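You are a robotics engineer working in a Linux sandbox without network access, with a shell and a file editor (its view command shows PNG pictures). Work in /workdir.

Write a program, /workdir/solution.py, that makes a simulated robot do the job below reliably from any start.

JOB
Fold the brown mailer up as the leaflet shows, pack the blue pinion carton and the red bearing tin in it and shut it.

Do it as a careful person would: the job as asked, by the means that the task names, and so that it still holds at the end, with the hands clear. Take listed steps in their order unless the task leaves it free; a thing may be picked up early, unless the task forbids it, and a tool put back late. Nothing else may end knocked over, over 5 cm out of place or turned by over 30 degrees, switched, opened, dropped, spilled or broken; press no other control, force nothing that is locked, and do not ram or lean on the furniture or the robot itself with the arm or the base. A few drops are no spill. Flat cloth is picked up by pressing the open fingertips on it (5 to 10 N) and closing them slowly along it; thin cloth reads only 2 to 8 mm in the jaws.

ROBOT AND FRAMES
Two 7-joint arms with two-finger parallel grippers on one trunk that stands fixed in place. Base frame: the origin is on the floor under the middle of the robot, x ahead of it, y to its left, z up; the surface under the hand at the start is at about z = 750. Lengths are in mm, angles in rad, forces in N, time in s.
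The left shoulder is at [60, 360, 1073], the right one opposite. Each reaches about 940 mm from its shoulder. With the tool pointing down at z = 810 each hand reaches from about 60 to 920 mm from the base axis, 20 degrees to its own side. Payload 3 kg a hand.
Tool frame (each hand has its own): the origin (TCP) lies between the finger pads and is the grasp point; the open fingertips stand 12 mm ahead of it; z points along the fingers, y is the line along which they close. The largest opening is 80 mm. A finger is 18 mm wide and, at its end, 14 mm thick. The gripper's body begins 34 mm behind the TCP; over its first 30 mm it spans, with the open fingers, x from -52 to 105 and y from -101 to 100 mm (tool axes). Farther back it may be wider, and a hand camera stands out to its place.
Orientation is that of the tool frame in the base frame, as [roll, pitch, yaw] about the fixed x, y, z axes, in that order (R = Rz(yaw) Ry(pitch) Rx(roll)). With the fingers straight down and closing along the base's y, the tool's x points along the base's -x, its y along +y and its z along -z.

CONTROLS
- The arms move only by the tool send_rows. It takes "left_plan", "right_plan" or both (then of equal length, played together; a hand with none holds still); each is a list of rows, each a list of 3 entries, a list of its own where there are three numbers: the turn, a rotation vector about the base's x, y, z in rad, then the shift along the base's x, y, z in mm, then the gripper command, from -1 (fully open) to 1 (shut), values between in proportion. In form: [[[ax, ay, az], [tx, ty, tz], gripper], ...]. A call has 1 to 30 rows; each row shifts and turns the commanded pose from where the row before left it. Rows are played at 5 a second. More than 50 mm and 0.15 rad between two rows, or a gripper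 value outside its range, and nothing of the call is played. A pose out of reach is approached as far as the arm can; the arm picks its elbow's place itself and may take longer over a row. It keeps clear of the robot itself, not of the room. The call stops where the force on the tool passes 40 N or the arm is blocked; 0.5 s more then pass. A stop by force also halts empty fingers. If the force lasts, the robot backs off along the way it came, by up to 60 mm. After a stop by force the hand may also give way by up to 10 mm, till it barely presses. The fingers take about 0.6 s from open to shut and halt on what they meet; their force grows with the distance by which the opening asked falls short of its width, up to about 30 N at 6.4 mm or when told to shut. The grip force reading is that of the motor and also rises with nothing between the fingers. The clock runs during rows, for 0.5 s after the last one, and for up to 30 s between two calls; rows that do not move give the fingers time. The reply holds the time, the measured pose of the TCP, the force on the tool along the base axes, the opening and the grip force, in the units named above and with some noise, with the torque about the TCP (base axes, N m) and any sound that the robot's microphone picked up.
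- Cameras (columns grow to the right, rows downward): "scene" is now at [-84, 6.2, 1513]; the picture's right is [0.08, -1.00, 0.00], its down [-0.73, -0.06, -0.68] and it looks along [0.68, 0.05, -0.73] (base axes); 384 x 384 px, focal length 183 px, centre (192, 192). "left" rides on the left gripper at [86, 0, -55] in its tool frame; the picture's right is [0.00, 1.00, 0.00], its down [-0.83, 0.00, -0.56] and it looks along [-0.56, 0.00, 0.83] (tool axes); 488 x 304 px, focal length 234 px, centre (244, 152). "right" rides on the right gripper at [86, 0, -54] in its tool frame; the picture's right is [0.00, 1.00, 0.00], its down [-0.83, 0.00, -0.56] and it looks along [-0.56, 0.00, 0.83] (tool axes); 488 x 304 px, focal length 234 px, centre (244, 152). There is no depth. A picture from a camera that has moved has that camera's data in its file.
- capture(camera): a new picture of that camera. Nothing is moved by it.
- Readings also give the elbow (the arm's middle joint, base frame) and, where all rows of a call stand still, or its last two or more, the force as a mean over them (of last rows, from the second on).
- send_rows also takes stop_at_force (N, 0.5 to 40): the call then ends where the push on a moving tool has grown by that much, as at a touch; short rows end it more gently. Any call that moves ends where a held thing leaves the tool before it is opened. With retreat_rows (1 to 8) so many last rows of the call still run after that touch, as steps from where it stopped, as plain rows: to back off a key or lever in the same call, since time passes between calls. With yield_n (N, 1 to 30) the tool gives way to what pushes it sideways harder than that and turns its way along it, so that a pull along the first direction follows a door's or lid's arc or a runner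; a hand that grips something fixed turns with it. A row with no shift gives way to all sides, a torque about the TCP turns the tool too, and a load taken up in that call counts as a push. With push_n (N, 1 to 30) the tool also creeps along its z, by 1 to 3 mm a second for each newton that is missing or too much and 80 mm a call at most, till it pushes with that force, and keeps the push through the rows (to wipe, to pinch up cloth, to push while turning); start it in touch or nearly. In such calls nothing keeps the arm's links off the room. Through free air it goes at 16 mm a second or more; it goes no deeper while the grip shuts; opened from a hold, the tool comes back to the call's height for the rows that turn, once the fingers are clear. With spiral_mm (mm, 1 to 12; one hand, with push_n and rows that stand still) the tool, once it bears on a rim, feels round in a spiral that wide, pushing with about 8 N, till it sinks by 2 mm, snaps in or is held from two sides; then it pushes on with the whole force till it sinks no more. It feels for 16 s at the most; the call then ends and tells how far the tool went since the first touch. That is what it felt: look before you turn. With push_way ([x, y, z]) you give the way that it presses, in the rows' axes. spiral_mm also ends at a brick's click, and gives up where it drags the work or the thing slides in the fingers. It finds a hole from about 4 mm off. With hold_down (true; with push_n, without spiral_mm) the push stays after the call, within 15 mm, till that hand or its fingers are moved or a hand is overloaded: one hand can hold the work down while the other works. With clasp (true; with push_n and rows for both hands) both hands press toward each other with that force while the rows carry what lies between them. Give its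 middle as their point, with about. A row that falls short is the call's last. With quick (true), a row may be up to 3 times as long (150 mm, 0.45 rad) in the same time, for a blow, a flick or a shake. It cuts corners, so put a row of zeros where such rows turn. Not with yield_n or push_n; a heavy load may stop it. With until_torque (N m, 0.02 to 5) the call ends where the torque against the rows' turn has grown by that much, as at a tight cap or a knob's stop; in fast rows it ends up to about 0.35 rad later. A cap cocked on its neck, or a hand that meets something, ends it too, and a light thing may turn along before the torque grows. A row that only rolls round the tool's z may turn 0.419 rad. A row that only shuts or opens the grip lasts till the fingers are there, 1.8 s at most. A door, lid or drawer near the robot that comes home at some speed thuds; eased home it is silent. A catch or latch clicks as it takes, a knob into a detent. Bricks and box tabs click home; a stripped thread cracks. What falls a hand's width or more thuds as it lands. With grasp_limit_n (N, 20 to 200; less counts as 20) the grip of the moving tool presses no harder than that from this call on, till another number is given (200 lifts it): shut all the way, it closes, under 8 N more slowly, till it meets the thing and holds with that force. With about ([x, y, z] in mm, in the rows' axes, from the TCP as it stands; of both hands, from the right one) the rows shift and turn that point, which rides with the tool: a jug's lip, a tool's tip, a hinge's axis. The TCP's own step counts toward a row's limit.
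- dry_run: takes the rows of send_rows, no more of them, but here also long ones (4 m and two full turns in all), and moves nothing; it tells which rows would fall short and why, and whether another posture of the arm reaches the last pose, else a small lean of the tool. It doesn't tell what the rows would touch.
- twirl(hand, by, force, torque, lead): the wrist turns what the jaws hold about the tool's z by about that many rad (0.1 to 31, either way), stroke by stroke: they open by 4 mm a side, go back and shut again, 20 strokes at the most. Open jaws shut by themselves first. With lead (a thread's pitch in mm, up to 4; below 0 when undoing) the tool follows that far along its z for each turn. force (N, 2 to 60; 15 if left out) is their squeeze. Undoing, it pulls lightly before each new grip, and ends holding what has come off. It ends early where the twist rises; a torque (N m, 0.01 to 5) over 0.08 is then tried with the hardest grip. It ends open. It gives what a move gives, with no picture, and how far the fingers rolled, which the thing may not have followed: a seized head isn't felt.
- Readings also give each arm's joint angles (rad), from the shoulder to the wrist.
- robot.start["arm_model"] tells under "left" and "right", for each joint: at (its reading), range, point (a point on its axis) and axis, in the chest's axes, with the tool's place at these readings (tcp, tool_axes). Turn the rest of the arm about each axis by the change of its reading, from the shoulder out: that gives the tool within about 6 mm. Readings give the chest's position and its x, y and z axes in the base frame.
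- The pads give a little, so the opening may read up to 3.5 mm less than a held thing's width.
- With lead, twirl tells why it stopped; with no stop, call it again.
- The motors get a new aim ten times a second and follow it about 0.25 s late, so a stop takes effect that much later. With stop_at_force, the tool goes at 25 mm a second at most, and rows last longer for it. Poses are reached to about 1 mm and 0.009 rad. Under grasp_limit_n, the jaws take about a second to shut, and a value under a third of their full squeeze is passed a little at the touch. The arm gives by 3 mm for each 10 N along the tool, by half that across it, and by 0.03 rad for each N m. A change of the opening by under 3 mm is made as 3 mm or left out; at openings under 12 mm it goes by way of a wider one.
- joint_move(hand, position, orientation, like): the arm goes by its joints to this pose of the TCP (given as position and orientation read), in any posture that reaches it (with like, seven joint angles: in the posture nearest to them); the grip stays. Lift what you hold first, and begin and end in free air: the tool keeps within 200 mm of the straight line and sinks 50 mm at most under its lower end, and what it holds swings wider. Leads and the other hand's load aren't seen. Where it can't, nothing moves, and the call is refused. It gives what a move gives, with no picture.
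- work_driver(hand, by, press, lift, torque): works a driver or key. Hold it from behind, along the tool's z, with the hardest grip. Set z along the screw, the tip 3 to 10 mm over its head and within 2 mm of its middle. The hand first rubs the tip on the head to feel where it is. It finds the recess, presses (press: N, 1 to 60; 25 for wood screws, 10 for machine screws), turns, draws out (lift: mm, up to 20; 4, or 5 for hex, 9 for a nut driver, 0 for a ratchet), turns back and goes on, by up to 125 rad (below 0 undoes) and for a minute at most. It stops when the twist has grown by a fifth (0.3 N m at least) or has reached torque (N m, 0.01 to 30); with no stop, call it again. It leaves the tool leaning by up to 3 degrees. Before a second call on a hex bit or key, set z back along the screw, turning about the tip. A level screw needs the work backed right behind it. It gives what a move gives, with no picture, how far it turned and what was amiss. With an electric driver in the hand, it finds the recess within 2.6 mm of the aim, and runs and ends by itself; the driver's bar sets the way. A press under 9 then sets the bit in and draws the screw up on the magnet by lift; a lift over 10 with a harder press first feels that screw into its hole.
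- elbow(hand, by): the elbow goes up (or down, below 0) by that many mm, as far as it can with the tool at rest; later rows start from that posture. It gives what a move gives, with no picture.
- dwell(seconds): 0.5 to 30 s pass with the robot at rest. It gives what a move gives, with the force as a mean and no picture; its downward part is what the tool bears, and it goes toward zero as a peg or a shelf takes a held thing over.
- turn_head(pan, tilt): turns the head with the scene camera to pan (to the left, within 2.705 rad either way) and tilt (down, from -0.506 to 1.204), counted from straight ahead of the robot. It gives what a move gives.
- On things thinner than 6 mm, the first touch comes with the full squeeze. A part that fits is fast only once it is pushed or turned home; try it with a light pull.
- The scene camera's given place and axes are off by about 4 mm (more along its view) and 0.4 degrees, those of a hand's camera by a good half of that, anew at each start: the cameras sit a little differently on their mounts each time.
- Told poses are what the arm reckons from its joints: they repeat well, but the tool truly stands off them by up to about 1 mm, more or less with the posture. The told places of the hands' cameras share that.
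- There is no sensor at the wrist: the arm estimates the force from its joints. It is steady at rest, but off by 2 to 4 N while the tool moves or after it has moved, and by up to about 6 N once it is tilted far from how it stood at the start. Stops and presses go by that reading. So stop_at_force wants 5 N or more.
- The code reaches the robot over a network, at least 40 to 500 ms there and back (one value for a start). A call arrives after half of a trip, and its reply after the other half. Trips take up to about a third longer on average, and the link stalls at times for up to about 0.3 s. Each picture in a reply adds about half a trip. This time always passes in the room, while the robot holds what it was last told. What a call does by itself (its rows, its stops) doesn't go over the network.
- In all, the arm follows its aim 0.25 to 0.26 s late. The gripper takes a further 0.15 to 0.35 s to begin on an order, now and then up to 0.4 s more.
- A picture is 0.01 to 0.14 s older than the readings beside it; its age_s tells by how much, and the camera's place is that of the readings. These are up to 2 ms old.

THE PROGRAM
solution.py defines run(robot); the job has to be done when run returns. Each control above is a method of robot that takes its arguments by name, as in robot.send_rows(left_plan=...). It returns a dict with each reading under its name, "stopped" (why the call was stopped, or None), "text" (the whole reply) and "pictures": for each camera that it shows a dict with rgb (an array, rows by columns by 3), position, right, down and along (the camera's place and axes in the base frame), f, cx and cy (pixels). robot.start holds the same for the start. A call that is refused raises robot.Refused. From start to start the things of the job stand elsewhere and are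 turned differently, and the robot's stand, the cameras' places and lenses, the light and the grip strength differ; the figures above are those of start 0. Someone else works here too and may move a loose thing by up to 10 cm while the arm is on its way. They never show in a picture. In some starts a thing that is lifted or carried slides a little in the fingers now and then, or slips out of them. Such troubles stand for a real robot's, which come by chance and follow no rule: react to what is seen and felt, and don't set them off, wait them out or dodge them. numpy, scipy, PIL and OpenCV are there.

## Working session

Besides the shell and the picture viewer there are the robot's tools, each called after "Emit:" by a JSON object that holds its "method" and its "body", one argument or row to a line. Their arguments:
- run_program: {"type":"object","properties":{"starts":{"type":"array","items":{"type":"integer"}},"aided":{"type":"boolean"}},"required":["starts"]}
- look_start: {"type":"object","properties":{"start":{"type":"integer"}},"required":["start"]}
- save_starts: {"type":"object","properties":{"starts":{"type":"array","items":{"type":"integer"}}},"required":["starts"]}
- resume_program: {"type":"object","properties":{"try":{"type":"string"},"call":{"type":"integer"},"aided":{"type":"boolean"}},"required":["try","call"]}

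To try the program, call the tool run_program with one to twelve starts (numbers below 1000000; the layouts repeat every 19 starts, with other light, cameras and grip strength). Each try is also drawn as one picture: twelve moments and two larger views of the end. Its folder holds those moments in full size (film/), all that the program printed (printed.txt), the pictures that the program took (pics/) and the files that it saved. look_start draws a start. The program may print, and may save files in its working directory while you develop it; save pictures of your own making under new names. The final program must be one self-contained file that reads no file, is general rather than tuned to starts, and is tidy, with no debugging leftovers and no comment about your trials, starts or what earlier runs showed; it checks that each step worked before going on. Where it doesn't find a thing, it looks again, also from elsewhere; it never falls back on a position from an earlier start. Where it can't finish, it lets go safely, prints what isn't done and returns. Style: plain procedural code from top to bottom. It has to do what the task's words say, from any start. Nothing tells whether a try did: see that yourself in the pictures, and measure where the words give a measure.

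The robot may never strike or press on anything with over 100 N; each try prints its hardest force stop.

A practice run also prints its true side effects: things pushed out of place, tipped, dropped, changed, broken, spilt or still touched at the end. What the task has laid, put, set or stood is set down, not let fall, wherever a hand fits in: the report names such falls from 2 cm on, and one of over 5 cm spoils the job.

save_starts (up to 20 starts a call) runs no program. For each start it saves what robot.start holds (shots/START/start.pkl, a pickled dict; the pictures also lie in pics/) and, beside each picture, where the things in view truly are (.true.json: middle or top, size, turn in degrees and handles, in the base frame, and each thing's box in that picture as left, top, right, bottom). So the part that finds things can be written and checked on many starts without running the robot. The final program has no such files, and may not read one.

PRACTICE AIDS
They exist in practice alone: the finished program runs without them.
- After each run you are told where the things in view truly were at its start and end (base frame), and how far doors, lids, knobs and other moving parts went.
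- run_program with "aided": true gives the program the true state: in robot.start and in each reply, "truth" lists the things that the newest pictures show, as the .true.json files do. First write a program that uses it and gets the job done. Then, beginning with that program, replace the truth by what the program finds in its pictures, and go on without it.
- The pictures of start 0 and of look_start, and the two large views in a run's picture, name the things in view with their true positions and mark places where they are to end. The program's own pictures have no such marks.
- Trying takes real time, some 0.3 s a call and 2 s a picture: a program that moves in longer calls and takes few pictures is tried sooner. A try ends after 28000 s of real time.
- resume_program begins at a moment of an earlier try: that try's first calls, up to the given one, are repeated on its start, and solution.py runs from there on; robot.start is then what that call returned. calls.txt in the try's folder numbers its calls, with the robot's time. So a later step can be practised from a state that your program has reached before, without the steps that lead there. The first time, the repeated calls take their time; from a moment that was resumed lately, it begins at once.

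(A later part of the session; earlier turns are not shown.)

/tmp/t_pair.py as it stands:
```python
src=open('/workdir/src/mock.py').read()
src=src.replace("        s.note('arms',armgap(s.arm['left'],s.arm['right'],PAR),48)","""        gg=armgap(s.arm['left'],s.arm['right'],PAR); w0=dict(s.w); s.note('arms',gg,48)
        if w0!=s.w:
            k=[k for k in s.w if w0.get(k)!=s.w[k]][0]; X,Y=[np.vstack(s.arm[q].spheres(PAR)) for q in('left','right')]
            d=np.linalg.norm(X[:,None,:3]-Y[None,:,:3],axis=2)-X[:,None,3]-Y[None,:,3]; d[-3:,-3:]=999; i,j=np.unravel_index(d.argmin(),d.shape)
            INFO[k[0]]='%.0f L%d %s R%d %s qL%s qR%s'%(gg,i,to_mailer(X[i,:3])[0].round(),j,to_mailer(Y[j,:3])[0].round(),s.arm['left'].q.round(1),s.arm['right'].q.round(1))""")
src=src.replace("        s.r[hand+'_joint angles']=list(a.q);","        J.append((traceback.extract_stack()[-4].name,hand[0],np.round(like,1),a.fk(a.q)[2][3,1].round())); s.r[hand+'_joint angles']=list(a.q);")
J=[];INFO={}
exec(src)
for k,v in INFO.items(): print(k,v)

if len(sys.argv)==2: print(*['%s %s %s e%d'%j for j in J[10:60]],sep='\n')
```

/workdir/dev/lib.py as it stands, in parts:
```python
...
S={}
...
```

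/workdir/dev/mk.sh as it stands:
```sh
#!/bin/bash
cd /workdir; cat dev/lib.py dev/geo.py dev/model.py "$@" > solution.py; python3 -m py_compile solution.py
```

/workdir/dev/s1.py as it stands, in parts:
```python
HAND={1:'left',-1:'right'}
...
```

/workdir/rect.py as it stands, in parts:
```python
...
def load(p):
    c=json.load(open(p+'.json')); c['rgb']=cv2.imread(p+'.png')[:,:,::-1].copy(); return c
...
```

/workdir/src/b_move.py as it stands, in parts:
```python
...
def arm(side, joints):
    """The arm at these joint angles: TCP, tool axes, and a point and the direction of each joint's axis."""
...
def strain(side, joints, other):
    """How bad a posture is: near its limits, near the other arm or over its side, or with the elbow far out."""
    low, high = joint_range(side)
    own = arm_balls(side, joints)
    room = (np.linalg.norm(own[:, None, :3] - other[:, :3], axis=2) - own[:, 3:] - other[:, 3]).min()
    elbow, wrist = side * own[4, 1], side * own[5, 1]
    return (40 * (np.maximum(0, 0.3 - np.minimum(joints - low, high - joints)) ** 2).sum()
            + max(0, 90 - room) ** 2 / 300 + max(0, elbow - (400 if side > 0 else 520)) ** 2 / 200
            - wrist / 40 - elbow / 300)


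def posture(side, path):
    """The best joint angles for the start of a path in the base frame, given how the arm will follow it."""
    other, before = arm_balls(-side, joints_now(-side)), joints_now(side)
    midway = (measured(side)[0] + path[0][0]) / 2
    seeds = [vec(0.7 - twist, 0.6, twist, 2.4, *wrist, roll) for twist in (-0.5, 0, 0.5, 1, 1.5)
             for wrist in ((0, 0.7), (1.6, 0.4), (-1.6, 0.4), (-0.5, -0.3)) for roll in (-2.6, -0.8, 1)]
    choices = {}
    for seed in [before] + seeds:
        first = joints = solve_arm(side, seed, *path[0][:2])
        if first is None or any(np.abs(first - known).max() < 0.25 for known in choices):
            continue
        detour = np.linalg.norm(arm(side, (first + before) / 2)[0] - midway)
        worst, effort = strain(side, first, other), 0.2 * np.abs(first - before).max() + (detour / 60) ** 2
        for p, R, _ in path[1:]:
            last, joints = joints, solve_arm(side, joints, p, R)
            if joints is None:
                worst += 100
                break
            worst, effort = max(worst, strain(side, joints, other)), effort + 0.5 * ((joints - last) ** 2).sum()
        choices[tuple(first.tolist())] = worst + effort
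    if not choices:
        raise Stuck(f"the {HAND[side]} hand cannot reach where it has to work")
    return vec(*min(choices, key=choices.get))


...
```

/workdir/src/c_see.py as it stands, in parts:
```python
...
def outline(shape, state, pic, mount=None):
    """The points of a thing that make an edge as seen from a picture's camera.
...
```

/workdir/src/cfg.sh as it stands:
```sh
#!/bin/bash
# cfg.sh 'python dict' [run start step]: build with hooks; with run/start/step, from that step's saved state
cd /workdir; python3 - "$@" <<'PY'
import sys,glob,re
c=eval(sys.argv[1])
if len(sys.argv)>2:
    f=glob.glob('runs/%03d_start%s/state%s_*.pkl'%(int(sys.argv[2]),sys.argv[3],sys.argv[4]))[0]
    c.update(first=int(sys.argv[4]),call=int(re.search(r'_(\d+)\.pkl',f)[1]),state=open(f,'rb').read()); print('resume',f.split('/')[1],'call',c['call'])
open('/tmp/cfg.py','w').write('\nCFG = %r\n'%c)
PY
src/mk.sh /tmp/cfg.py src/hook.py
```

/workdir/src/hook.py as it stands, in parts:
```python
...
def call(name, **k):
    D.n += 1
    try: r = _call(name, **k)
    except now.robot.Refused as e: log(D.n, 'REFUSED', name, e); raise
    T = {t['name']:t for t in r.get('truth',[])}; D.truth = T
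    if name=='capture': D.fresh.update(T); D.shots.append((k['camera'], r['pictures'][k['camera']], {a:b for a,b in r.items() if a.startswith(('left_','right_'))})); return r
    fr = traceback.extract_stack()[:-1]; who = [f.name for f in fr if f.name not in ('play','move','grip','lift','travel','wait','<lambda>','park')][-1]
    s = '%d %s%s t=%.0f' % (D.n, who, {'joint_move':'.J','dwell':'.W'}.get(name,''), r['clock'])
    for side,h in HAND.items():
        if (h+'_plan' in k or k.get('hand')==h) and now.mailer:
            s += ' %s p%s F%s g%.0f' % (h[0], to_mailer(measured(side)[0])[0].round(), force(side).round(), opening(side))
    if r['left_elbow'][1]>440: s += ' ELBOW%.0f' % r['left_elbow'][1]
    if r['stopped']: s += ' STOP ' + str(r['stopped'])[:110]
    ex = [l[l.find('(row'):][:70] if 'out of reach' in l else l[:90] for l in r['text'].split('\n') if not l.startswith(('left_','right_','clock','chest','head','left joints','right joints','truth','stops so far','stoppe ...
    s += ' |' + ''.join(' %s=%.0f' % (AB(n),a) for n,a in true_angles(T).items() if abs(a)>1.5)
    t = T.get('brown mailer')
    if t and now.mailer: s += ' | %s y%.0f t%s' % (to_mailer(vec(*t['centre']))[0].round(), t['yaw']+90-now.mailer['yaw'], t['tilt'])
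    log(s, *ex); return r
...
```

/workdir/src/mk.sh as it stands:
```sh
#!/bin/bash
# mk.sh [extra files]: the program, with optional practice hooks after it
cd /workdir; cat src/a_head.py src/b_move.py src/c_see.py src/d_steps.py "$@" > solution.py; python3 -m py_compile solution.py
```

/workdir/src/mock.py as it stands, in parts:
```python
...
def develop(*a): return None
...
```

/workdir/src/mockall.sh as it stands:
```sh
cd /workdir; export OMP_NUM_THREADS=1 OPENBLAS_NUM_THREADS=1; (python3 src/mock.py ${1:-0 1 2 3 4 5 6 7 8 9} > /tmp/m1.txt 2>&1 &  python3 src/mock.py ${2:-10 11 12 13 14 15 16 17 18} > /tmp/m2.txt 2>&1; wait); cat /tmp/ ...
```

```bash
cd /workdir; export OMP_NUM_THREADS=1; python3 /tmp/t_pair.py 0 | cut -c1-200; python3 -c "
import pickle,numpy as np
s=pickle.load(open('shots/0/start.pkl','rb'))
np.set_printoptions(precision=2,suppress=True)
for h in ('left','right'):
    m=s['arm_model'][h]; print(h); print(np.array(m['range']).T); print(np.array(m['point'])); print(np.array(m['axis']))
"
```

```text
0 calls 347 time 754 at 410 -60 fold_front:arms=24 park:arms=36 take_front:rJdev=-92 take_front:lJdev=-207 take_front:wall=-43 fold_ear:rj4=1 raise_side:wall=22 fold_left_side:rJdev=-81 fold_wing:rJde
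fold_front 24 L10 [-112.  -28.  211.] R0 [ 29. -76. 230.] qL[ 2.2 -0.2 -1.3  2.7 -0.6  0.5  1.1] qR[-0.2  0.6  0.7  2.4 -0.3  0.5 -2. ]
park 36 L10 [-77.  47. 242.] R0 [ 29. -76. 230.] qL[ 1.8 -0.2 -1.   2.7 -0.4  0.6  0.5] qR[-0.2  0.6  0.7  2.4 -0.3  0.5 -2. ]
hold_floor r [-0.6  0.3  1.1  2.4 -0.1  0.8 -2.2] e-370
fold_front l [ 1.1 -0.  -0.1  2.7 -0.   0.4  0.7] e302
park l [ 0.3 -0.3 -0.1  2.6 -0.1  0.9 -1.4] e378
park r [-1.9  0.6  2.1  2.5 -0.6  1.1 -0.9] e-523
park l [ 0.3 -0.3 -0.1  2.6 -0.1  0.9 -1.4] e378
take_front r [-1.2  0.6  1.6  2.8 -2.3  0.2  1.2] e-502
fold_back l [-0.1  0.8  0.8  1.7 -0.6  1.  -0.6] e319
hold_floor r [-1.   0.5  1.5  2.6 -1.1  0.7  1.5] e-450
fold_back l [ 0.4  0.8  0.3  1.4 -0.2  1.  -0.8] e229
park r [-1.9  0.6  2.1  2.5 -0.6  1.1 -0.9] e-523
fold_back l [ 1.8 -0.2 -1.2  2.5 -0.3  0.7 -0.7] e386
take_front l [-1.   0.5  1.6  2.8 -0.4 -0.  -0.6] e439
fold_ears r [-1.8  0.5  2.1  2.7 -0.6  0.8 -0.8] e-481
fold_ear r [-2.   0.6  2.1  3.  -0.6  0.5  0.7] e-524
fold_ear r [-1.2  0.4  1.4  2.5 -0.7  0.7  0.8] e-465
fold_ears r [-1.8  0.5  2.1  2.7 -0.6  0.8 -0.8] e-479
ears_in l [-1.3  0.3  1.8  2.5 -0.5  0.8 -0.6] e410
take_front r [-0.8  0.4  1.   2.6 -2.1 -0.4  0.7] e-427
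fold_ears l [-1.3  0.3  1.8  2.5 -0.5  0.8 -0.6] e410
fold_ear l [-1.6  0.3  2.2  2.9 -0.1  0.3  0.7] e415
fold_ear l [-0.5  0.3  1.   2.3 -0.5  0.7  0.8] e370
fold_ears l [-1.3  0.3  1.9  2.5 -0.4  0.7 -0.7] e393
raise_side l [-1.1  0.3  1.6  2.7 -0.7  0.5 -0.5] e414
raise_side l [-0.9  0.4  1.5  2.6 -0.6  0.6  1.1] e406
raise_side l [-1.7  0.1  2.3  2.5 -0.2  0.7 -0.8] e359
fold_left_side r [-1.8  0.5  2.1  2.7 -0.6  0.8 -0.8] e-479
hold_ears r [-1.3  0.5  1.7  2.7 -0.5  0.5 -0.8] e-480
roll_side l [-0.3 -0.1  0.6  2.7  1.5  0.9 -1. ] e326
fold_left_side r [-1.8  0.4  2.2  2.7 -0.5  0.8 -0.8] e-468
take_front l [-1.3  0.7  1.9  2.7 -0.6  0.3 -0.4] e513
raise_side r [-1.7  0.5  1.8  2.9 -0.9  0.6 -0.7] e-496
raise_side r [-1.5  0.6  1.7  2.7 -1.   0.7  1. ] e-529
raise_side r [-1.8  0.5  2.1  2.7 -0.6  0.8 -0.8] e-479
roll_side r [-2.   0.3  1.9  2.8  1.   0.8 -0.9] e-465
fold_right_side l [-1.3  0.3  1.9  2.5 -0.4  0.7 -0.7] e393
fold_right_side r [ 1.1 -0.4 -0.8  2.7 -0.4  0.7 -0.9] e-434
park r [ 1.  -0.5 -0.8  2.6 -0.4  1.  -1.1] e-475
pack l [-1.7  0.1  2.   2.6 -0.2  0.6  0.4] e367
pack l [-0.1  0.1  0.4  2.4 -0.2  0.7  0.7] e337
pack l [-0.4  0.7  1.3  2.2 -0.9  0.9 -0.1] e379
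park l [-0.6 -0.5  0.8  2.6  0.4  1.  -1.7] e263
pack r [-1.3  0.3  1.5  2.5 -0.5  0.7  0.5] e-444
pack r [-0.8  0.2  0.9  2.4 -0.3  0.6 -1.2] e-397
pack r [-0.9  0.9  1.6  2.5 -1.1  1.1 -0.2] e-505
park r [-1.9  0.6  2.1  2.5 -0.6  1.1 -0.9] e-523
fold_lid_flaps l [ 0.3 -0.1  0.3  2.5  0.   0.7 -1. ] e323
take_front r [-1.4  0.6  1.6  3.  -0.5  0.  -0.9] e-520
take_tuck l [0.1 0.4 0.1 2.  1.2 1.2 1.3] e324
fold_wing r [-1.   0.3  0.9  2.4  1.1  1.1  0.6] e-446
take_tuck r [-0.3 -0.3  0.4  2.9  1.9  1.1 -0.2] e-317
left
[[-2.86 -1.73 -2.86  0.1  -2.86 -0.58 -3.65]
 [ 2.86  1.73  2.86  3.04  2.86  3.12  2.08]]
[[ 60.  360.    0. ]
 [ 60.  360.    0. ]
 [ 93.7 353.5 314.1]
 [172.6 331.3 305.2]
 [541.3 227.3 218.6]
 [541.3 227.3 218.6]
 [626.1 203.1 111.7]]
[[ 0.    0.   -1.  ]
 [ 0.19  0.98  0.  ]
 [-0.11  0.02 -0.99]
 [ 0.27  0.96 -0.01]
 [-0.87  0.25  0.42]
 [ 0.27  0.96 -0.  ]
 [-0.    0.    1.  ]]
right
[[-2.86 -1.73 -2.86  0.1  -2.86 -0.58 -3.65]
 [ 2.86  1.73  2.86  3.04  2.86  3.12  2.08]]
[[  60.  -360.     0. ]
 [  60.  -360.     0. ]
 [  50.5 -360.5  315.9]
 [ 132.9 -357.9  318.3]
 [ 514.  -346.   224. ]
 [ 514.  -346.   224. ]
 [ 602.  -343.2  117.1]]
[[ 0.    0.    1.  ]
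 [-0.05  1.    0.  ]
 [-0.03 -0.    1.  ]
 [-0.03  1.    0.  ]
 [ 0.9   0.03 -0.44]
 [-0.03  1.    0.  ]
 [ 0.    0.   -1.  ]]
```

```bash
cd /workdir; python3 - <<'PY'
s=open('src/b_move.py').read()
s=s.replace('''        detour = np.linalg.norm(arm(side, (first + before) / 2)[0] - midway)
        worst, effort = strain(side, first, other), 0.2 * np.abs(first - before).max() + (detour / 60) ** 2
''','''        detour = np.linalg.norm(arm(side, (first + before) / 2)[0] - midway)
        worst = max(strain(side, first, other), strain(side, (first + before) / 2, other))
        effort = 0.5 * np.abs(first - before).max() + (detour / 60) ** 4
''')
s=s.replace('''    elbow, wrist = side * own[4, 1], side * own[5, 1]
''','''    elbow, wrist, width = side * own[4, 1], side * own[5, 1], (side * own[:, 1] + own[:, 3]).max()
''').replace("max(0, elbow - (400 if side > 0 else 520)) ** 2 / 200","max(0, width - (465 if side > 0 else 585)) ** 2 / 200")
open('src/b_move.py','w').write(s)
PY
time src/mockall.sh
```

```text
0 at 410 -60 fold_front:arms=24 park:arms=36 take_front:rJdev=-92 fold_ear:rj4=1 raise_side:wall=22 take_front:lJdev=-81 take_tuck:rJdev=-73 let_tuck:rj4=3
1 at 480 10 hold_floor:arms=44 fold_front:arms=7 pry:arms=29 park:arms=23 raise_side:arms=38 roll_side:arms=36
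2 at 480 -50 fold_front:arms=41 fold_wing:rJdev=-88 let_tuck:wall=11 fold_wing:wall=26
3 at 437 -45 fold_front:arms=18 pry:arms=44 fold_front:wall=15 park:arms=15 park:wall=11 pry:shirt=-2 raise_side:shirt=3 raise_side:wall=29 raise_side:arms=41 roll_side:arms=32 pack:shirt=-8
4 at 456 -35 fold_front:arms=37 pry:shirt=-2 raise_side:shirt=-5 roll_side:shirt=-1 raise_side:arms=41 roll_side:arms=32 pack:shirt=-8
5 at 434 0 fold_front:arms=20 pry:arms=47 park:arms=21 raise_side:wall=34 roll_side:lJdev=-77 raise_side:arms=34 roll_side:arms=34
6 at 480 -50 fold_front:arms=24 fold_wing:rJdev=-88 let_tuck:wall=11 fold_wing:wall=26
7 at 410 -35 fold_front:arms=46 fold_ear:arms=7 roll_side:wall=21 roll_side:shirt=-1 raise_side:arms=43 roll_side:arms=32 pack:shirt=0
8 at 480 -15 roll_side:arms=48 pack:shirt=-22
9 at 480 -50 fold_front:arms=25 fold_front:wall=32 take_front:rJdev=-81 fold_wing:rJdev=-88 let_tuck:wall=11 fold_wing:wall=26
10 at 470 -15 fold_front:arms=31 take_front:rJdev=-78 hold_floor:rJdev=-72 roll_side:arms=44
11 at 480 -40 roll_side:arms=44 fold_wing:rJdev=-85 let_tuck:wall=3 fold_wing:wall=19
12 at 439 -30 fold_front:arms=45 hold_floor:rJdev=-164 pry:shirt=-2 raise_side:shirt=-2 roll_side:shirt=2 raise_side:arms=37 roll_side:arms=31 pack:shirt=-1
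13 at 474 -50 hold_floor:rJdev=-148 pry:shirt=2 roll_side:arms=48 fold_wing:rJdev=-90 let_tuck:wall=11 fold_wing:wall=26
14 at 470 -55 fold_front:arms=35 take_front:rJdev=-89 hold_floor:rJdev=-70 fold_wing:rJdev=-103
15 at 480 50 fold_front:arms=18 pry:arms=45 park:arms=37 raise_side:arms=42 roll_side:arms=40 pack:shirt=2 fold_wing:rJdev=-81 fold_wing:wall=27
16 at 480 -40 hold_floor:arms=42 fold_front:arms=6 pry:arms=27 roll_side:arms=44 pack:shirt=-9 fold_wing:rJdev=-98 let_tuck:wall=3 fold_wing:wall=19
17 at 412 -60 hold_floor:rJdev=-71 fold_front:arms=30 park:arms=39 take_front:rJdev=-94 fold_ear:rj4=1 raise_side:wall=21 roll_side:lJdev=-74 take_front:lJdev=-77 let_front:wall=4 fold_right_side:lJdev=-74 take_tuck:rJdev=-72
18 at 423 -40 fold_front:arms=39 roll_side:wall=10 raise_side:arms=40 roll_side:arms=31 pack:shirt=-8
real	1m58.460s
user	3m41.291s
sys	0m2.003s
```

```bash
cd /workdir; src/cfg.sh "{'truth':True,'last':3}"
```

```text
(no output)
```

Emit:
{"method": "run_program", "body": {
  "starts": [5,0,1],
  "aided": true
}}

```text
start 5: the program ran to its end; ended at 264 s after 119 calls; force stops 0; side effects: none; picture: runs/040_start5/film.png
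truly, at the start (base frame, mm): brown mailer middle [434.0, -8.0, 751.0], turned -94.0 degrees; blue pinion carton middle [538.0, 269.0, 759.0], turned 21.0 degrees; brown mailer inside top [438.0, -8.0, 753.0], turned -94.0 degrees; red bearing tin middle [535.0, -203.0, 758.0], turned -56.0 degrees; brown mailer left inner wall middle [447.0, 172.0, 751.0], turned to -0.0 degrees (shut 90.0, open 0.0); brown mailer left wall top middle [444.0, 140.0, 751.0], turned to -0.0 degrees (shut 90.0, open 0.0); brown mailer left back ear middle [521.0, 89.0, 751.0], turned to 0.0 degrees (shut 90.0, open 0.0); brown mailer left outer wall middle [442.0, 106.0, 751.0], turned to -0.0 degrees (shut 90.0, open 0.0); brown mailer left lid wing middle [603.0, 75.0, 751.0], turned to 0.0 degrees (shut 90.0, open 0.0); brown mailer right lid wing middle [589.0, -113.0, 751.0], turned to 0.0 degrees (shut 90.0, open 0.0); parts scale middle [665.0, -500.0, 759.0], turned -90.0 degrees; yellow club t-shirt middle [511.0, 462.0, 802.0], its own corners (two of the hem, then the upper outer ends) [[631.0, 483.0, 805.0], [628.0, 418.0, 800.0], [541.0, 391.0, 801.0], [545.0, 534.0, 803.0]], the middle of its top edge [636.0, 462.0, 799.0], 27% lying open; brown mailer right back ear middle [507.0, -116.0, 751.0], turned to 0.0 degrees (shut 90.0, open 0.0); brown mailer right inner wall middle [421.0, -188.0, 751.0], turned to -0.0 degrees (shut 90.0, open 0.0); brown mailer left front ear middle [361.0, 100.0, 751.0], turned to -0.0 degrees (shut 90.0, open 0.0); folded yellow club t-shirt middle [531.0, 469.0, 781.0], turned -89.0 degrees
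truly, at the end (base frame, mm): brown mailer middle [432.0, 2.0, 751.0], turned -90.0 degrees; blue pinion carton middle [538.0, 269.0, 759.0], turned 21.0 degrees; brown mailer inside top [436.0, 2.0, 753.0], turned -90.0 degrees; red bearing tin middle [535.0, -203.0, 758.0], turned -56.0 degrees; brown mailer left lid wing middle [548.0, 97.0, 832.0], turned to 0.2 degrees (shut 90.0, open 0.0); brown mailer left back ear middle [493.0, 105.0, 779.0], turned to 0.0 degrees (shut 90.0, open 0.0); brown mailer left front ear middle [373.0, 104.0, 780.0], turned to -0.0 degrees (shut 90.0, open 0.0); brown mailer left wall top middle [431.0, 150.0, 752.0], turned to -0.0 degrees (shut 90.0, open 0.0); brown mailer left inner wall middle [431.0, 183.0, 752.0], turned to -0.0 degrees (shut 90.0, open 0.0); brown mailer left outer wall middle [431.0, 116.0, 752.0], turned to 0.0 degrees (shut 90.0, open 0.0); brown mailer lid middle [549.0, 3.0, 832.0], turned to -40.9 degrees (shut 90.0, open 0.0); brown mailer back wall middle [495.0, 2.0, 780.0], turned to 69.3 degrees (shut 90.0, open 0.0); brown mailer tuck flap middle [611.0, 3.0, 876.0], turned to 20.4 degrees (shut 90.0, open 0.0); brown mailer front wall middle [374.0, 1.0, 781.0], turned to 76.8 degrees (shut 90.0, open 0.0); brown mailer right lid wing middle [550.0, -91.0, 832.0], turned to 0.0 degrees (shut 90.0, open 0.0); brown mailer right inner wall middle [434.0, -179.0, 752.0], turned to -0.0 degrees (shut 90.0, open 0.0)
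truly, parts that move: brown mailer left inner wall turns from 90 (shut) to 0 (open) degrees: -0 at the start, -0 to -0 on the way, -0 at the end; brown mailer left wall top turns from 90 (shut) to 0 (open) degrees: -0 at the start, -0 to -0 on the way, -0 at the end; brown mailer left back ear turns from 90 (shut) to 0 (open) degrees: 0 at the start, 0 to 0.1 on the way, 0 at the end; brown mailer left outer wall turns from 90 (shut) to 0 (open) degrees: -0 at the start, -0 to 0.2 on the way, 0 at the end; brown mailer left lid wing turns from 90 (shut) to 0 (open) degrees: 0 at the start, -0.4 to 0.3 on the way, 0.2 at the end; brown mailer right lid wing turns from 90 (shut) to 0 (open) degrees: 0 at the start, 0 to 0 on the way, 0 at the end; brown mailer right back ear turns from 90 (shut) to 0 (open) degrees: 0 at the start, 0 to 0.1 on the way, 0.1 at the end; brown mailer right inner wall turns from 90 (shut) to 0 (open) degrees: -0 at the start, -0 to -0 on the way, -0 at the end
The mailer is folded, packed and shut.

start 0: the program ran to its end; ended at 208 s after 117 calls; force stops 0; side effects: none; picture: runs/040_start0/film.png
truly, at the start (base frame, mm): brown mailer middle [379.0, -49.0, 751.0], turned -110.0 degrees; blue pinion carton middle [514.0, 220.0, 759.0], turned 17.0 degrees; brown mailer inside top [383.0, -50.0, 753.0], turned -110.0 degrees; red bearing tin middle [555.0, -276.0, 758.0], turned -87.0 degrees; yellow club t-shirt middle [511.0, 412.0, 802.0], its own corners (two of the hem, then the upper outer ends) [[631.0, 433.0, 805.0], [628.0, 368.0, 800.0], [541.0, 341.0, 801.0], [545.0, 484.0, 803.0]], the middle of its top edge [636.0, 412.0, 799.0], 27% lying open; desk lamp middle [846.0, -425.0, 978.0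], turned -78.0 degrees; folded yellow club t-shirt middle [531.0, 419.0, 781.0], turned -89.0 degrees; brown mailer right lid wing middle [499.0, -193.0, 751.0], turned to 0.0 degrees (shut 90.0, open 0.0); brown mailer left inner wall middle [441.0, 121.0, 751.0], turned to -0.0 degrees (shut 90.0, open 0.0); parts scale middle [665.0, -550.0, 759.0], turned -90.0 degrees; folded yellow club t-shirt middle [529.0, 411.0, 760.0], turned -91.0 degrees; brown mailer tuck flap middle [604.0, -130.0, 751.0], turned to -0.0 degrees (shut 90.0, open 0.0); brown mailer left lid wing middle [564.0, -16.0, 751.0], turned to 0.0 degrees (shut 90.0, open 0.0); brown mailer left back ear middle [490.0, 20.0, 751.0], turned to 0.0 degrees (shut 90.0, open 0.0); mailer leaflet middle [945.0, 105.0, 883.0], turned -91.0 degrees; parts scale tare button middle [579.0, -605.0, 769.0], slid to -0.0 (shut 0.0, open 2.0)
truly, at the end (base frame, mm): brown mailer middle [410.0, -59.0, 751.0], turned -90.0 degrees; blue pinion carton middle [514.0, 220.0, 759.0], turned 17.0 degrees; brown mailer inside top [414.0, -59.0, 753.0], turned -90.0 degrees; red bearing tin middle [555.0, -276.0, 758.0], turned -87.0 degrees; brown mailer left lid wing middle [526.0, 36.0, 832.0], turned to 0.4 degrees (shut 90.0, open 0.0); brown mailer left back ear middle [471.0, 44.0, 779.0], turned to 0.0 degrees (shut 90.0, open 0.0); brown mailer left front ear middle [350.0, 43.0, 780.0], turned to -0.0 degrees (shut 90.0, open 0.0); brown mailer left wall top middle [408.0, 89.0, 752.0], turned to -0.0 degrees (shut 90.0, open 0.0); brown mailer left inner wall middle [408.0, 122.0, 752.0], turned to -0.0 degrees (shut 90.0, open 0.0); brown mailer left outer wall middle [409.0, 55.0, 752.0], turned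 to 0.0 degrees (shut 90.0, open 0.0); brown mailer lid middle [527.0, -58.0, 832.0], turned to -40.2 degrees (shut 90.0, open 0.0); brown mailer tuck flap middle [588.0, -57.0, 877.0], turned to 21.7 degrees (shut 90.0, open 0.0); brown mailer back wall middle [472.0, -58.0, 780.0], turned to 68.8 degrees (shut 90.0, open 0.0); brown mailer right lid wing middle [528.0, -152.0, 832.0], turned to 0.0 degrees (shut 90.0, open 0.0); brown mailer front wall middle [350.0, -59.0, 781.0], turned to 75.4 degrees (shut 90.0, open 0.0); brown mailer right back ear middle [472.0, -161.0, 779.0], turned to -0.0 degrees (shut 90.0, open 0.0)
truly, parts that move: brown mailer right lid wing turns from 90 (shut) to 0 (open) degrees: 0 at the start, 0 to 0.1 on the way, 0 at the end; brown mailer left inner wall turns from 90 (shut) to 0 (open) degrees: -0 at the start, -0 to -0 on the way, -0 at the end; brown mailer tuck flap turns from 90 (shut) to 0 (open) degrees: -0 at the start, -6.2 to 100 on the way, 21.7 at the end; brown mailer left lid wing turns from 90 (shut) to 0 (open) degrees: 0 at the start, -0.6 to 0.4 on the way, 0.4 at the end; brown mailer left back ear turns from 90 (shut) to 0 (open) degrees: 0 at the start, 0 to 0 on the way, 0 at the end; parts scale tare button slides from 0 (shut) to 2 (open) mm: -0 at the start, -0 to -0 on the way, -0 at the end; brown mailer right back ear turns from 90 (shut) to 0 (open) degrees: 0 at the start, 0 to 0.1 on the way, -0 at the end; brown mailer right inner wall turns from 90 (shut) to 0 (open) degrees: -0 at the start, -0 to -0 on the way, -0 at the end
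The mailer is folded, packed and shut.

start 1: the program ran to its end; ended at 218 s after 116 calls; force stops 0; side effects: none; picture: runs/040_start1/film.png
truly, at the start (base frame, mm): brown mailer middle [529.0, 60.0, 751.0], turned -96.0 degrees; blue pinion carton middle [690.0, 264.0, 759.0], turned 13.0 degrees; brown mailer inside top [533.0, 60.0, 753.0], turned -96.0 degrees; red bearing tin middle [605.0, -180.0, 758.0], turned -111.0 degrees; yellow club t-shirt middle [611.0, 462.0, 802.0], its own corners (two of the hem, then the upper outer ends) [[731.0, 483.0, 805.0], [728.0, 418.0, 800.0], [641.0, 391.0, 801.0], [645.0, 534.0, 803.0]], the middle of its top edge [736.0, 462.0, 799.0], 27% lying open; brown mailer left inner wall middle [550.0, 240.0, 751.0], turned to -0.0 degrees (shut 90.0, open 0.0); brown mailer left wall top middle [546.0, 207.0, 751.0], turned to -0.0 degrees (shut 90.0, open 0.0); folded yellow club t-shirt middle [629.0, 461.0, 760.0], turned -91.0 degrees; brown mailer left outer wall middle [542.0, 174.0, 751.0], turned to -0.0 degrees (shut 90.0, open 0.0); brown mailer right inner wall middle [509.0, -119.0, 751.0], turned to -0.0 degrees (shut 90.0, open 0.0); brown mailer left front ear middle [461.0, 171.0, 751.0], turned to -0.0 degrees (shut 90.0, open 0.0); brown mailer right wall top middle [513.0, -87.0, 751.0], turned to -0.0 degrees (shut 90.0, open 0.0); brown mailer left back ear middle [621.0, 153.0, 751.0], turned to 0.0 degrees (shut 90.0, open 0.0); brown mailer right outer wall middle [517.0, -53.0, 751.0], turned to -0.0 degrees (shut 90.0, open 0.0); brown mailer right back ear middle [598.0, -51.0, 751.0], turned to 0.0 degrees (shut 90.0, open 0.0); instruction sheet middle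 [485.0, -400.0, 750.0], its own corners [[373.0, -337.0, 750.0], [388.0, -485.0, 750.0], [597.0, -463.0, 750.0], [582.0, -316.0, 750.0]], 100% lying open
truly, at the end (base frame, mm): brown mailer middle [481.0, 11.0, 751.0], turned -90.0 degrees; blue pinion carton middle [690.0, 264.0, 759.0], turned 13.0 degrees; brown mailer inside top [485.0, 11.0, 753.0], turned -90.0 degrees; red bearing tin middle [605.0, -180.0, 758.0], turned -111.0 degrees; brown mailer left lid wing middle [598.0, 105.0, 832.0], turned to 0.3 degrees (shut 90.0, open 0.0); brown mailer left back ear middle [543.0, 113.0, 779.0], turned to 0.0 degrees (shut 90.0, open 0.0); brown mailer left front ear middle [422.0, 113.0, 780.0], turned to -0.1 degrees (shut 90.0, open 0.0); brown mailer left wall top middle [480.0, 158.0, 752.0], turned to -0.0 degrees (shut 90.0, open 0.0); brown mailer left inner wall middle [480.0, 191.0, 752.0], turned to -0.0 degrees (shut 90.0, open 0.0); brown mailer left outer wall middle [481.0, 125.0, 752.0], turned to 0.0 degrees (shut 90.0, open 0.0); brown mailer lid middle [599.0, 11.0, 832.0], turned to -40.3 degrees (shut 90.0, open 0.0); brown mailer tuck flap middle [660.0, 11.0, 876.0], turned to 21.3 degrees (shut 90.0, open 0.0); brown mailer back wall middle [544.0, 11.0, 780.0], turned to 68.7 degrees (shut 90.0, open 0.0); brown mailer front wall middle [422.0, 10.0, 781.0], turned to 75.8 degrees (shut 90.0, open 0.0); instruction sheet middle [485.0, -400.0, 750.0], its own corners [[373.0, -337.0, 750.0], [388.0, -485.0, 750.0], [597.0, -463.0, 750.0], [582.0, -316.0, 750.0]], 100% lying open; brown mailer right inner wall middle [482.0, -170.0, 752.0], turned to -0.0 degrees (shut 90.0, open 0.0)
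truly, parts that move: brown mailer left inner wall turns from 90 (shut) to 0 (open) degrees: -0 at the start, -0 to -0 on the way, -0 at the end; brown mailer left wall top turns from 90 (shut) to 0 (open) degrees: -0 at the start, -0 to -0 on the way, -0 at the end; brown mailer left outer wall turns from 90 (shut) to 0 (open) degrees: -0 at the start, -0 to 0.5 on the way, 0 at the end; brown mailer right inner wall turns from 90 (shut) to 0 (open) degrees: -0 at the start, -0 to -0 on the way, -0 at the end; brown mailer left front ear turns from 90 (shut) to 0 (open) degrees: -0 at the start, -0.1 to -0 on the way, -0.1 at the end; brown mailer right wall top turns from 90 (shut) to 0 (open) degrees: -0 at the start, -0 to -0 on the way, -0 at the end; brown mailer left back ear turns from 90 (shut) to 0 (open) degrees: 0 at the start, 0 to 0 on the way, 0 at the end; brown mailer right outer wall turns from 90 (shut) to 0 (open) degrees: -0 at the start, -0 to 0.3 on the way, 0.1 at the end
The mailer is folded, packed and shut.
```

```bash
cd /workdir; for s in 5 0 1; do echo "--- $s"; grep -E "LOOK|ITEM|SURVEY|STUCK|REFUSED|STOP|==|reach" runs/040_start$s/log.txt | cut -c1-220; done
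```

```text
--- 5
== 0 finding the things call 0 t=0
24 ITEM blue pinion carton [537.3 270.4  21.1] ([538.0, 269.0, 759.0], 21.0, 0)
24 ITEM red bearing tin [ 535.1 -202.6    0. ] ([535.0, -203.0, 758.0], -56.0, 0)
SURVEY [434.   -7.5  -3.9] d [0.1 0.4 0.1] [-1.23, -0.33, 0.57, -0.13, -0.09, -0.02, -0.52] [2.98, -0.51, 2.24, -0.05, -0.14, -0.03, -0.47]
== 1 raising the front wall call 24 t=44
26 LOOK fold_front l 0.1s d(-0.3 0.2 0.1)n12 moved 0.5
29 LOOK hold_floor l 0.1s d(-0.4 0.3 0.1)n13 moved 0.5
34 LOOK fold_front l 0.1s d(0.0 0.4 0.1)n13 moved 0.6
44 LOOK pry ls 1.1s d(1.0 -16.4 0.4)n13 F=21-1 moved 16.2
54 LOOK fold_front lr 0.3s d(-0.2 0.6 0.1)n7 moved 3.3
== 2 bringing the blank within reach call 54 t=117
56 LOOK slide l 0.1s d(-0.1 0.5 0.0)n7 moved 0.5
61 LOOK slide l 0.1s d(-0.1 0.2 0.1)n13 F=87+1 moved 0.4
63 LOOK slide l 0.1s d(-0.1 -0.1 0.1)n13 F=87+1 moved 0.1
== 3 raising the back wall call 66 t=141
68 LOOK fold_back l 0.1s d(-0.1 0.9 0.1)n13 F=77-3 moved 0.9
72 LOOK hold_floor l 0.1s d(-0.3 0.7 0.0)n13 F=77+0 moved 0.9
77 LOOK fold_back l 0.1s d(-0.3 0.2 0.1)n13 F=77+0 moved 1.0
87 LOOK pry l 0.2s d(-0.6 2.4 -0.3)n13 F=77+0 t=14-1 moved 5.0
94 LOOK pry l 0.1s d(-1.0 1.4 -0.3)n13 F=77+0 t=26+2 moved 1.6
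104 LOOK fold_back l 0.2s d(0.4 1.8 0.5)n11 F=77-1 B=37-1 t=21-1 moved 2.7
119 LOOK fold_back l 0.2s d(0.4 0.9 0.0)n9 F=77+1 B=69-0 L=-41-0 t=20+2 moved 0.9
--- 0
== 0 finding the things call 0 t=0
24 ITEM blue pinion carton [515.8 218.9  16.9] ([514.0, 220.0, 759.0], 17.0, 0)
24 ITEM red bearing tin [ 556.1 -277.     0. ] ([555.0, -276.0, 758.0], -87.0, 0)
SURVEY [380.  -48.8 -20. ] d [ 1.3 -0.1 -0.1] [-1.73, 1.02, 1.34, 0.1, -0.2, 0.08, -0.68] [1.57, 0.37, 0.63, -0.01, -0.06, -0.06, -0.52]
== 1 raising the front wall call 24 t=34
26 LOOK fold_front l 0.1s d(1.9 -0.9 0.2)n13 moved 1.3
29 LOOK hold_floor l 0.1s d(1.8 -1.2 0.2)n13 moved 2.4
34 LOOK fold_front l 0.1s d(2.1 -0.9 0.3)n13 moved 2.6
43 LOOK pry l 0.1s d(-6.0 2.7 0.1)n13 F=21+7 moved 5.8
53 LOOK fold_front lr 0.3s d(1.1 0.3 -0.1)n6 moved 0.9
== 2 bringing the blank within reach call 53 t=88
55 LOOK slide l 0.1s d(0.9 0.5 -0.1)n6 moved 1.1
60 LOOK slide l 0.1s d(0.7 -0.0 -0.1)n13 F=87+1 moved 0.7
62 LOOK slide l 0.1s d(1.0 -0.0 0.0)n13 F=87+2 moved 1.1
== 3 raising the back wall call 65 t=110
67 LOOK fold_back l 0.1s d(1.6 0.8 -0.1)n13 F=76-1 moved 1.7
71 LOOK hold_floor l 0.1s d(1.4 0.5 -0.0)n13 F=76-0 moved 1.6
76 LOOK fold_back l 0.1s d(1.4 -0.9 0.1)n13 F=76+0 moved 1.8
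84 LOOK pry l 0.1s d(0.9 -0.3 0.0)n13 F=76+0 t=12-0 moved 1.3
92 LOOK pry l 0.2s d(1.1 0.1 -0.1)n13 F=76+0 t=26+2 moved 1.2
102 LOOK fold_back l 0.2s d(0.2 -0.6 0.0)n11 F=75+1 B=36-3 t=22-1 moved 0.9
117 LOOK fold_back l 0.3s d(1.9 -0.9 0.1)n10 F=75+1 B=69+1 L=-40-2 t=22-0 moved 2.2
--- 1
== 0 finding the things call 0 t=0
24 ITEM blue pinion carton [690.1 266.   12.7] ([690.0, 264.0, 759.0], 13.0, 0)
24 ITEM red bearing tin [ 605.  -178.6    0. ] ([605.0, -180.0, 758.0], -111.0, 0)
SURVEY [529.   62.   -6.5] d [-0.4  1.5  0. ] [0.64, -0.74, 2.36, 0.12, 0.42, -0.17, -0.58] [2.7, 3.78, 0.46, 0.1, -0.02, -0.3, -0.54]
== 1 raising the front wall call 24 t=35
26 LOOK fold_front l 0.1s d(-0.2 1.1 -0.1)n12 moved 0.7
29 LOOK hold_floor l 0.1s d(-0.3 1.1 -0.1)n13 moved 1.2
34 LOOK fold_front l 0.1s d(-0.3 1.2 0.1)n13 moved 1.5
43 LOOK pry ls 1.0s d(-7.3 8.8 0.2)n13 F=20+6 moved 10.6
53 LOOK fold_front lr 0.3s d(-0.6 2.0 0.0)n7 F=76+1 moved 4.8
== 2 bringing the blank within reach call 53 t=96
55 LOOK slide l 0.1s d(-0.4 1.6 0.1)n7 F=76+1 moved 1.8
60 LOOK slide l 0.1s d(0.0 1.3 0.0)n13 F=87-1 moved 1.4
62 LOOK slide l 0.1s d(0.1 1.1 0.0)n13 F=86+2 moved 2.3
== 3 raising the back wall call 65 t=116
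67 LOOK fold_back l 0.1s d(-0.3 1.2 0.0)n13 F=76-3 moved 0.9
71 LOOK hold_floor l 0.1s d(-0.4 1.2 0.0)n13 F=76+0 moved 1.3
76 LOOK fold_back l 0.1s d(-0.4 1.3 -0.0)n13 F=76+0 moved 1.4
84 LOOK pry l 0.1s d(-1.1 1.8 -0.2)n13 F=76+0 t=14+3 moved 4.4
91 LOOK pry l 0.1s d(-1.2 1.9 0.0)n13 F=76+0 t=26+2 moved 2.6
101 LOOK fold_back l 0.2s d(0.6 1.7 0.3)n11 F=76-0 B=36-1 t=22-1 moved 2.6
116 LOOK fold_back l 0.3s d(-0.6 1.5 -0.1)n9 F=76+1 B=69-0 L=-40+0 t=21+3 moved 1.3
```

```bash
cd /workdir; cat > dev/vl.py <<'PY'
"""offline vision helpers: load looks, draw overlays"""
import pickle,sys,os,numpy as np,cv2
os.chdir('/workdir')
exec(''.join(open('/workdir/src/%s.py'%n).read() for n in('a_head','b_move','c_see','d_steps')))
np.set_printoptions(precision=1,suppress=True,linewidth=220)
def load(run,start): return pickle.load(open('/workdir/runs/%03d_start%d/looks.pkl'%(run,start),'rb'))
def pics_of(lk):
    now.mailer=dict(lk['before']); now.mount=dict(lk['mount']); now.grey=dict(lk['grey']); now.spread=dict(lk.get('spread',{})); out=[]
    for cam,shot,rd in lk['shots']:
        now.reading=dict(rd); out.append(develop(cam,shot))
    return out
def draw(pic,shape,states,scale=2):
    im=cv2.resize(pic.rgb,None,fx=scale,fy=scale,interpolation=cv2.INTER_CUBIC).copy()
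    m=cv2.resize(pic.clear,None,fx=scale,fy=scale)<.5; im[m]=(im[m]*.75+np.array([0,0,50])).astype(np.uint8)
    for st,col in zip(states,[(0,255,0),(255,0,255),(255,255,0)]):
        if st is None: continue
        l=outline(shape,st,pic)
        for p,f in zip(l.pixels,l.free):
            if abs(p).max()<3000: cv2.circle(im,tuple(np.int32((p+.5)*scale*8-4)),8 if f else 4,col,-1,cv2.LINE_AA,3)
    return im
def sheet(ims,cols,path='/tmp/v.png'):
    h=max(i.shape[0] for i in ims); w=max(i.shape[1] for i in ims); rows=-(-len(ims)//cols); S=np.zeros((rows*h,cols*w,3),np.uint8)
    for k,i in enumerate(ims): S[k//cols*h:k//cols*h+i.shape[0],k%cols*w:k%cols*w+i.shape[1]]=i
    cv2.imwrite(path,S[...,::-1])
if __name__=='__main__':
    ims=[]; scale=float(os.environ.get('S',1.5))
    for a in sys.argv[1:]:
        run,start,n=map(int,a.split(':'))
        for lk in load(run,start):
            if lk['n']==n and lk['who'] not in('survey',):
                for pic in pics_of(lk)[:int(os.environ.get('K',2))]:
                    ims.append(draw(pic,MAILER,[lk['true'],lk['est']],scale) if lk['who']!='item' else draw(pic,ITEMS[lk['side']][1],[lk['est']],scale))
    sheet(ims,int(os.environ.get('C',2)))
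PY
K=1 python3 dev/vl.py 40:5:44 40:0:43 40:1:84 40:1:34
```

```text
Traceback (most recent call last):
  File "/workdir/dev/vl.py", line 31, in <module>
    for pic in pics_of(lk)[:int(os.environ.get('K',2))]:
               ~~~~~~~^^^^
  File "/workdir/dev/vl.py", line 10, in pics_of
    now.reading=dict(rd); out.append(develop(cam,shot))
                                     ~~~~~~~^^^^^^^^^^
  File "<string>", line 452, in develop
  File "<string>", line 179, in measured
KeyError: 'left_orientation'
```

View /tmp/v.png

```text
The path /tmp/v.png does not exist. Please provide a valid path.
```

```bash
cd /workdir; sed -i "s/{a:b for a,b in r.items() if a.startswith(('left_','right_'))}/{a:b for a,b in now.reading.items() if a.startswith(('left_','right_'))}/" src/hook.py
python3 - <<'PY'
s=open('/workdir/dev/vl.py').read()
s=s.replace("        now.reading=dict(rd); out","""        if not rd:
            rd={h+k:v for h in HAND.values() for k,v in(('_position',[0,0,0]),('_orientation',[0,0,0]),('_finger_gap',12))}
        now.reading=dict(rd); out""")
open('/workdir/dev/vl.py','w').write(s)
PY
K=1 python3 dev/vl.py 40:5:44 40:0:43 40:1:84 40:1:34
```

```text
(no output)
```

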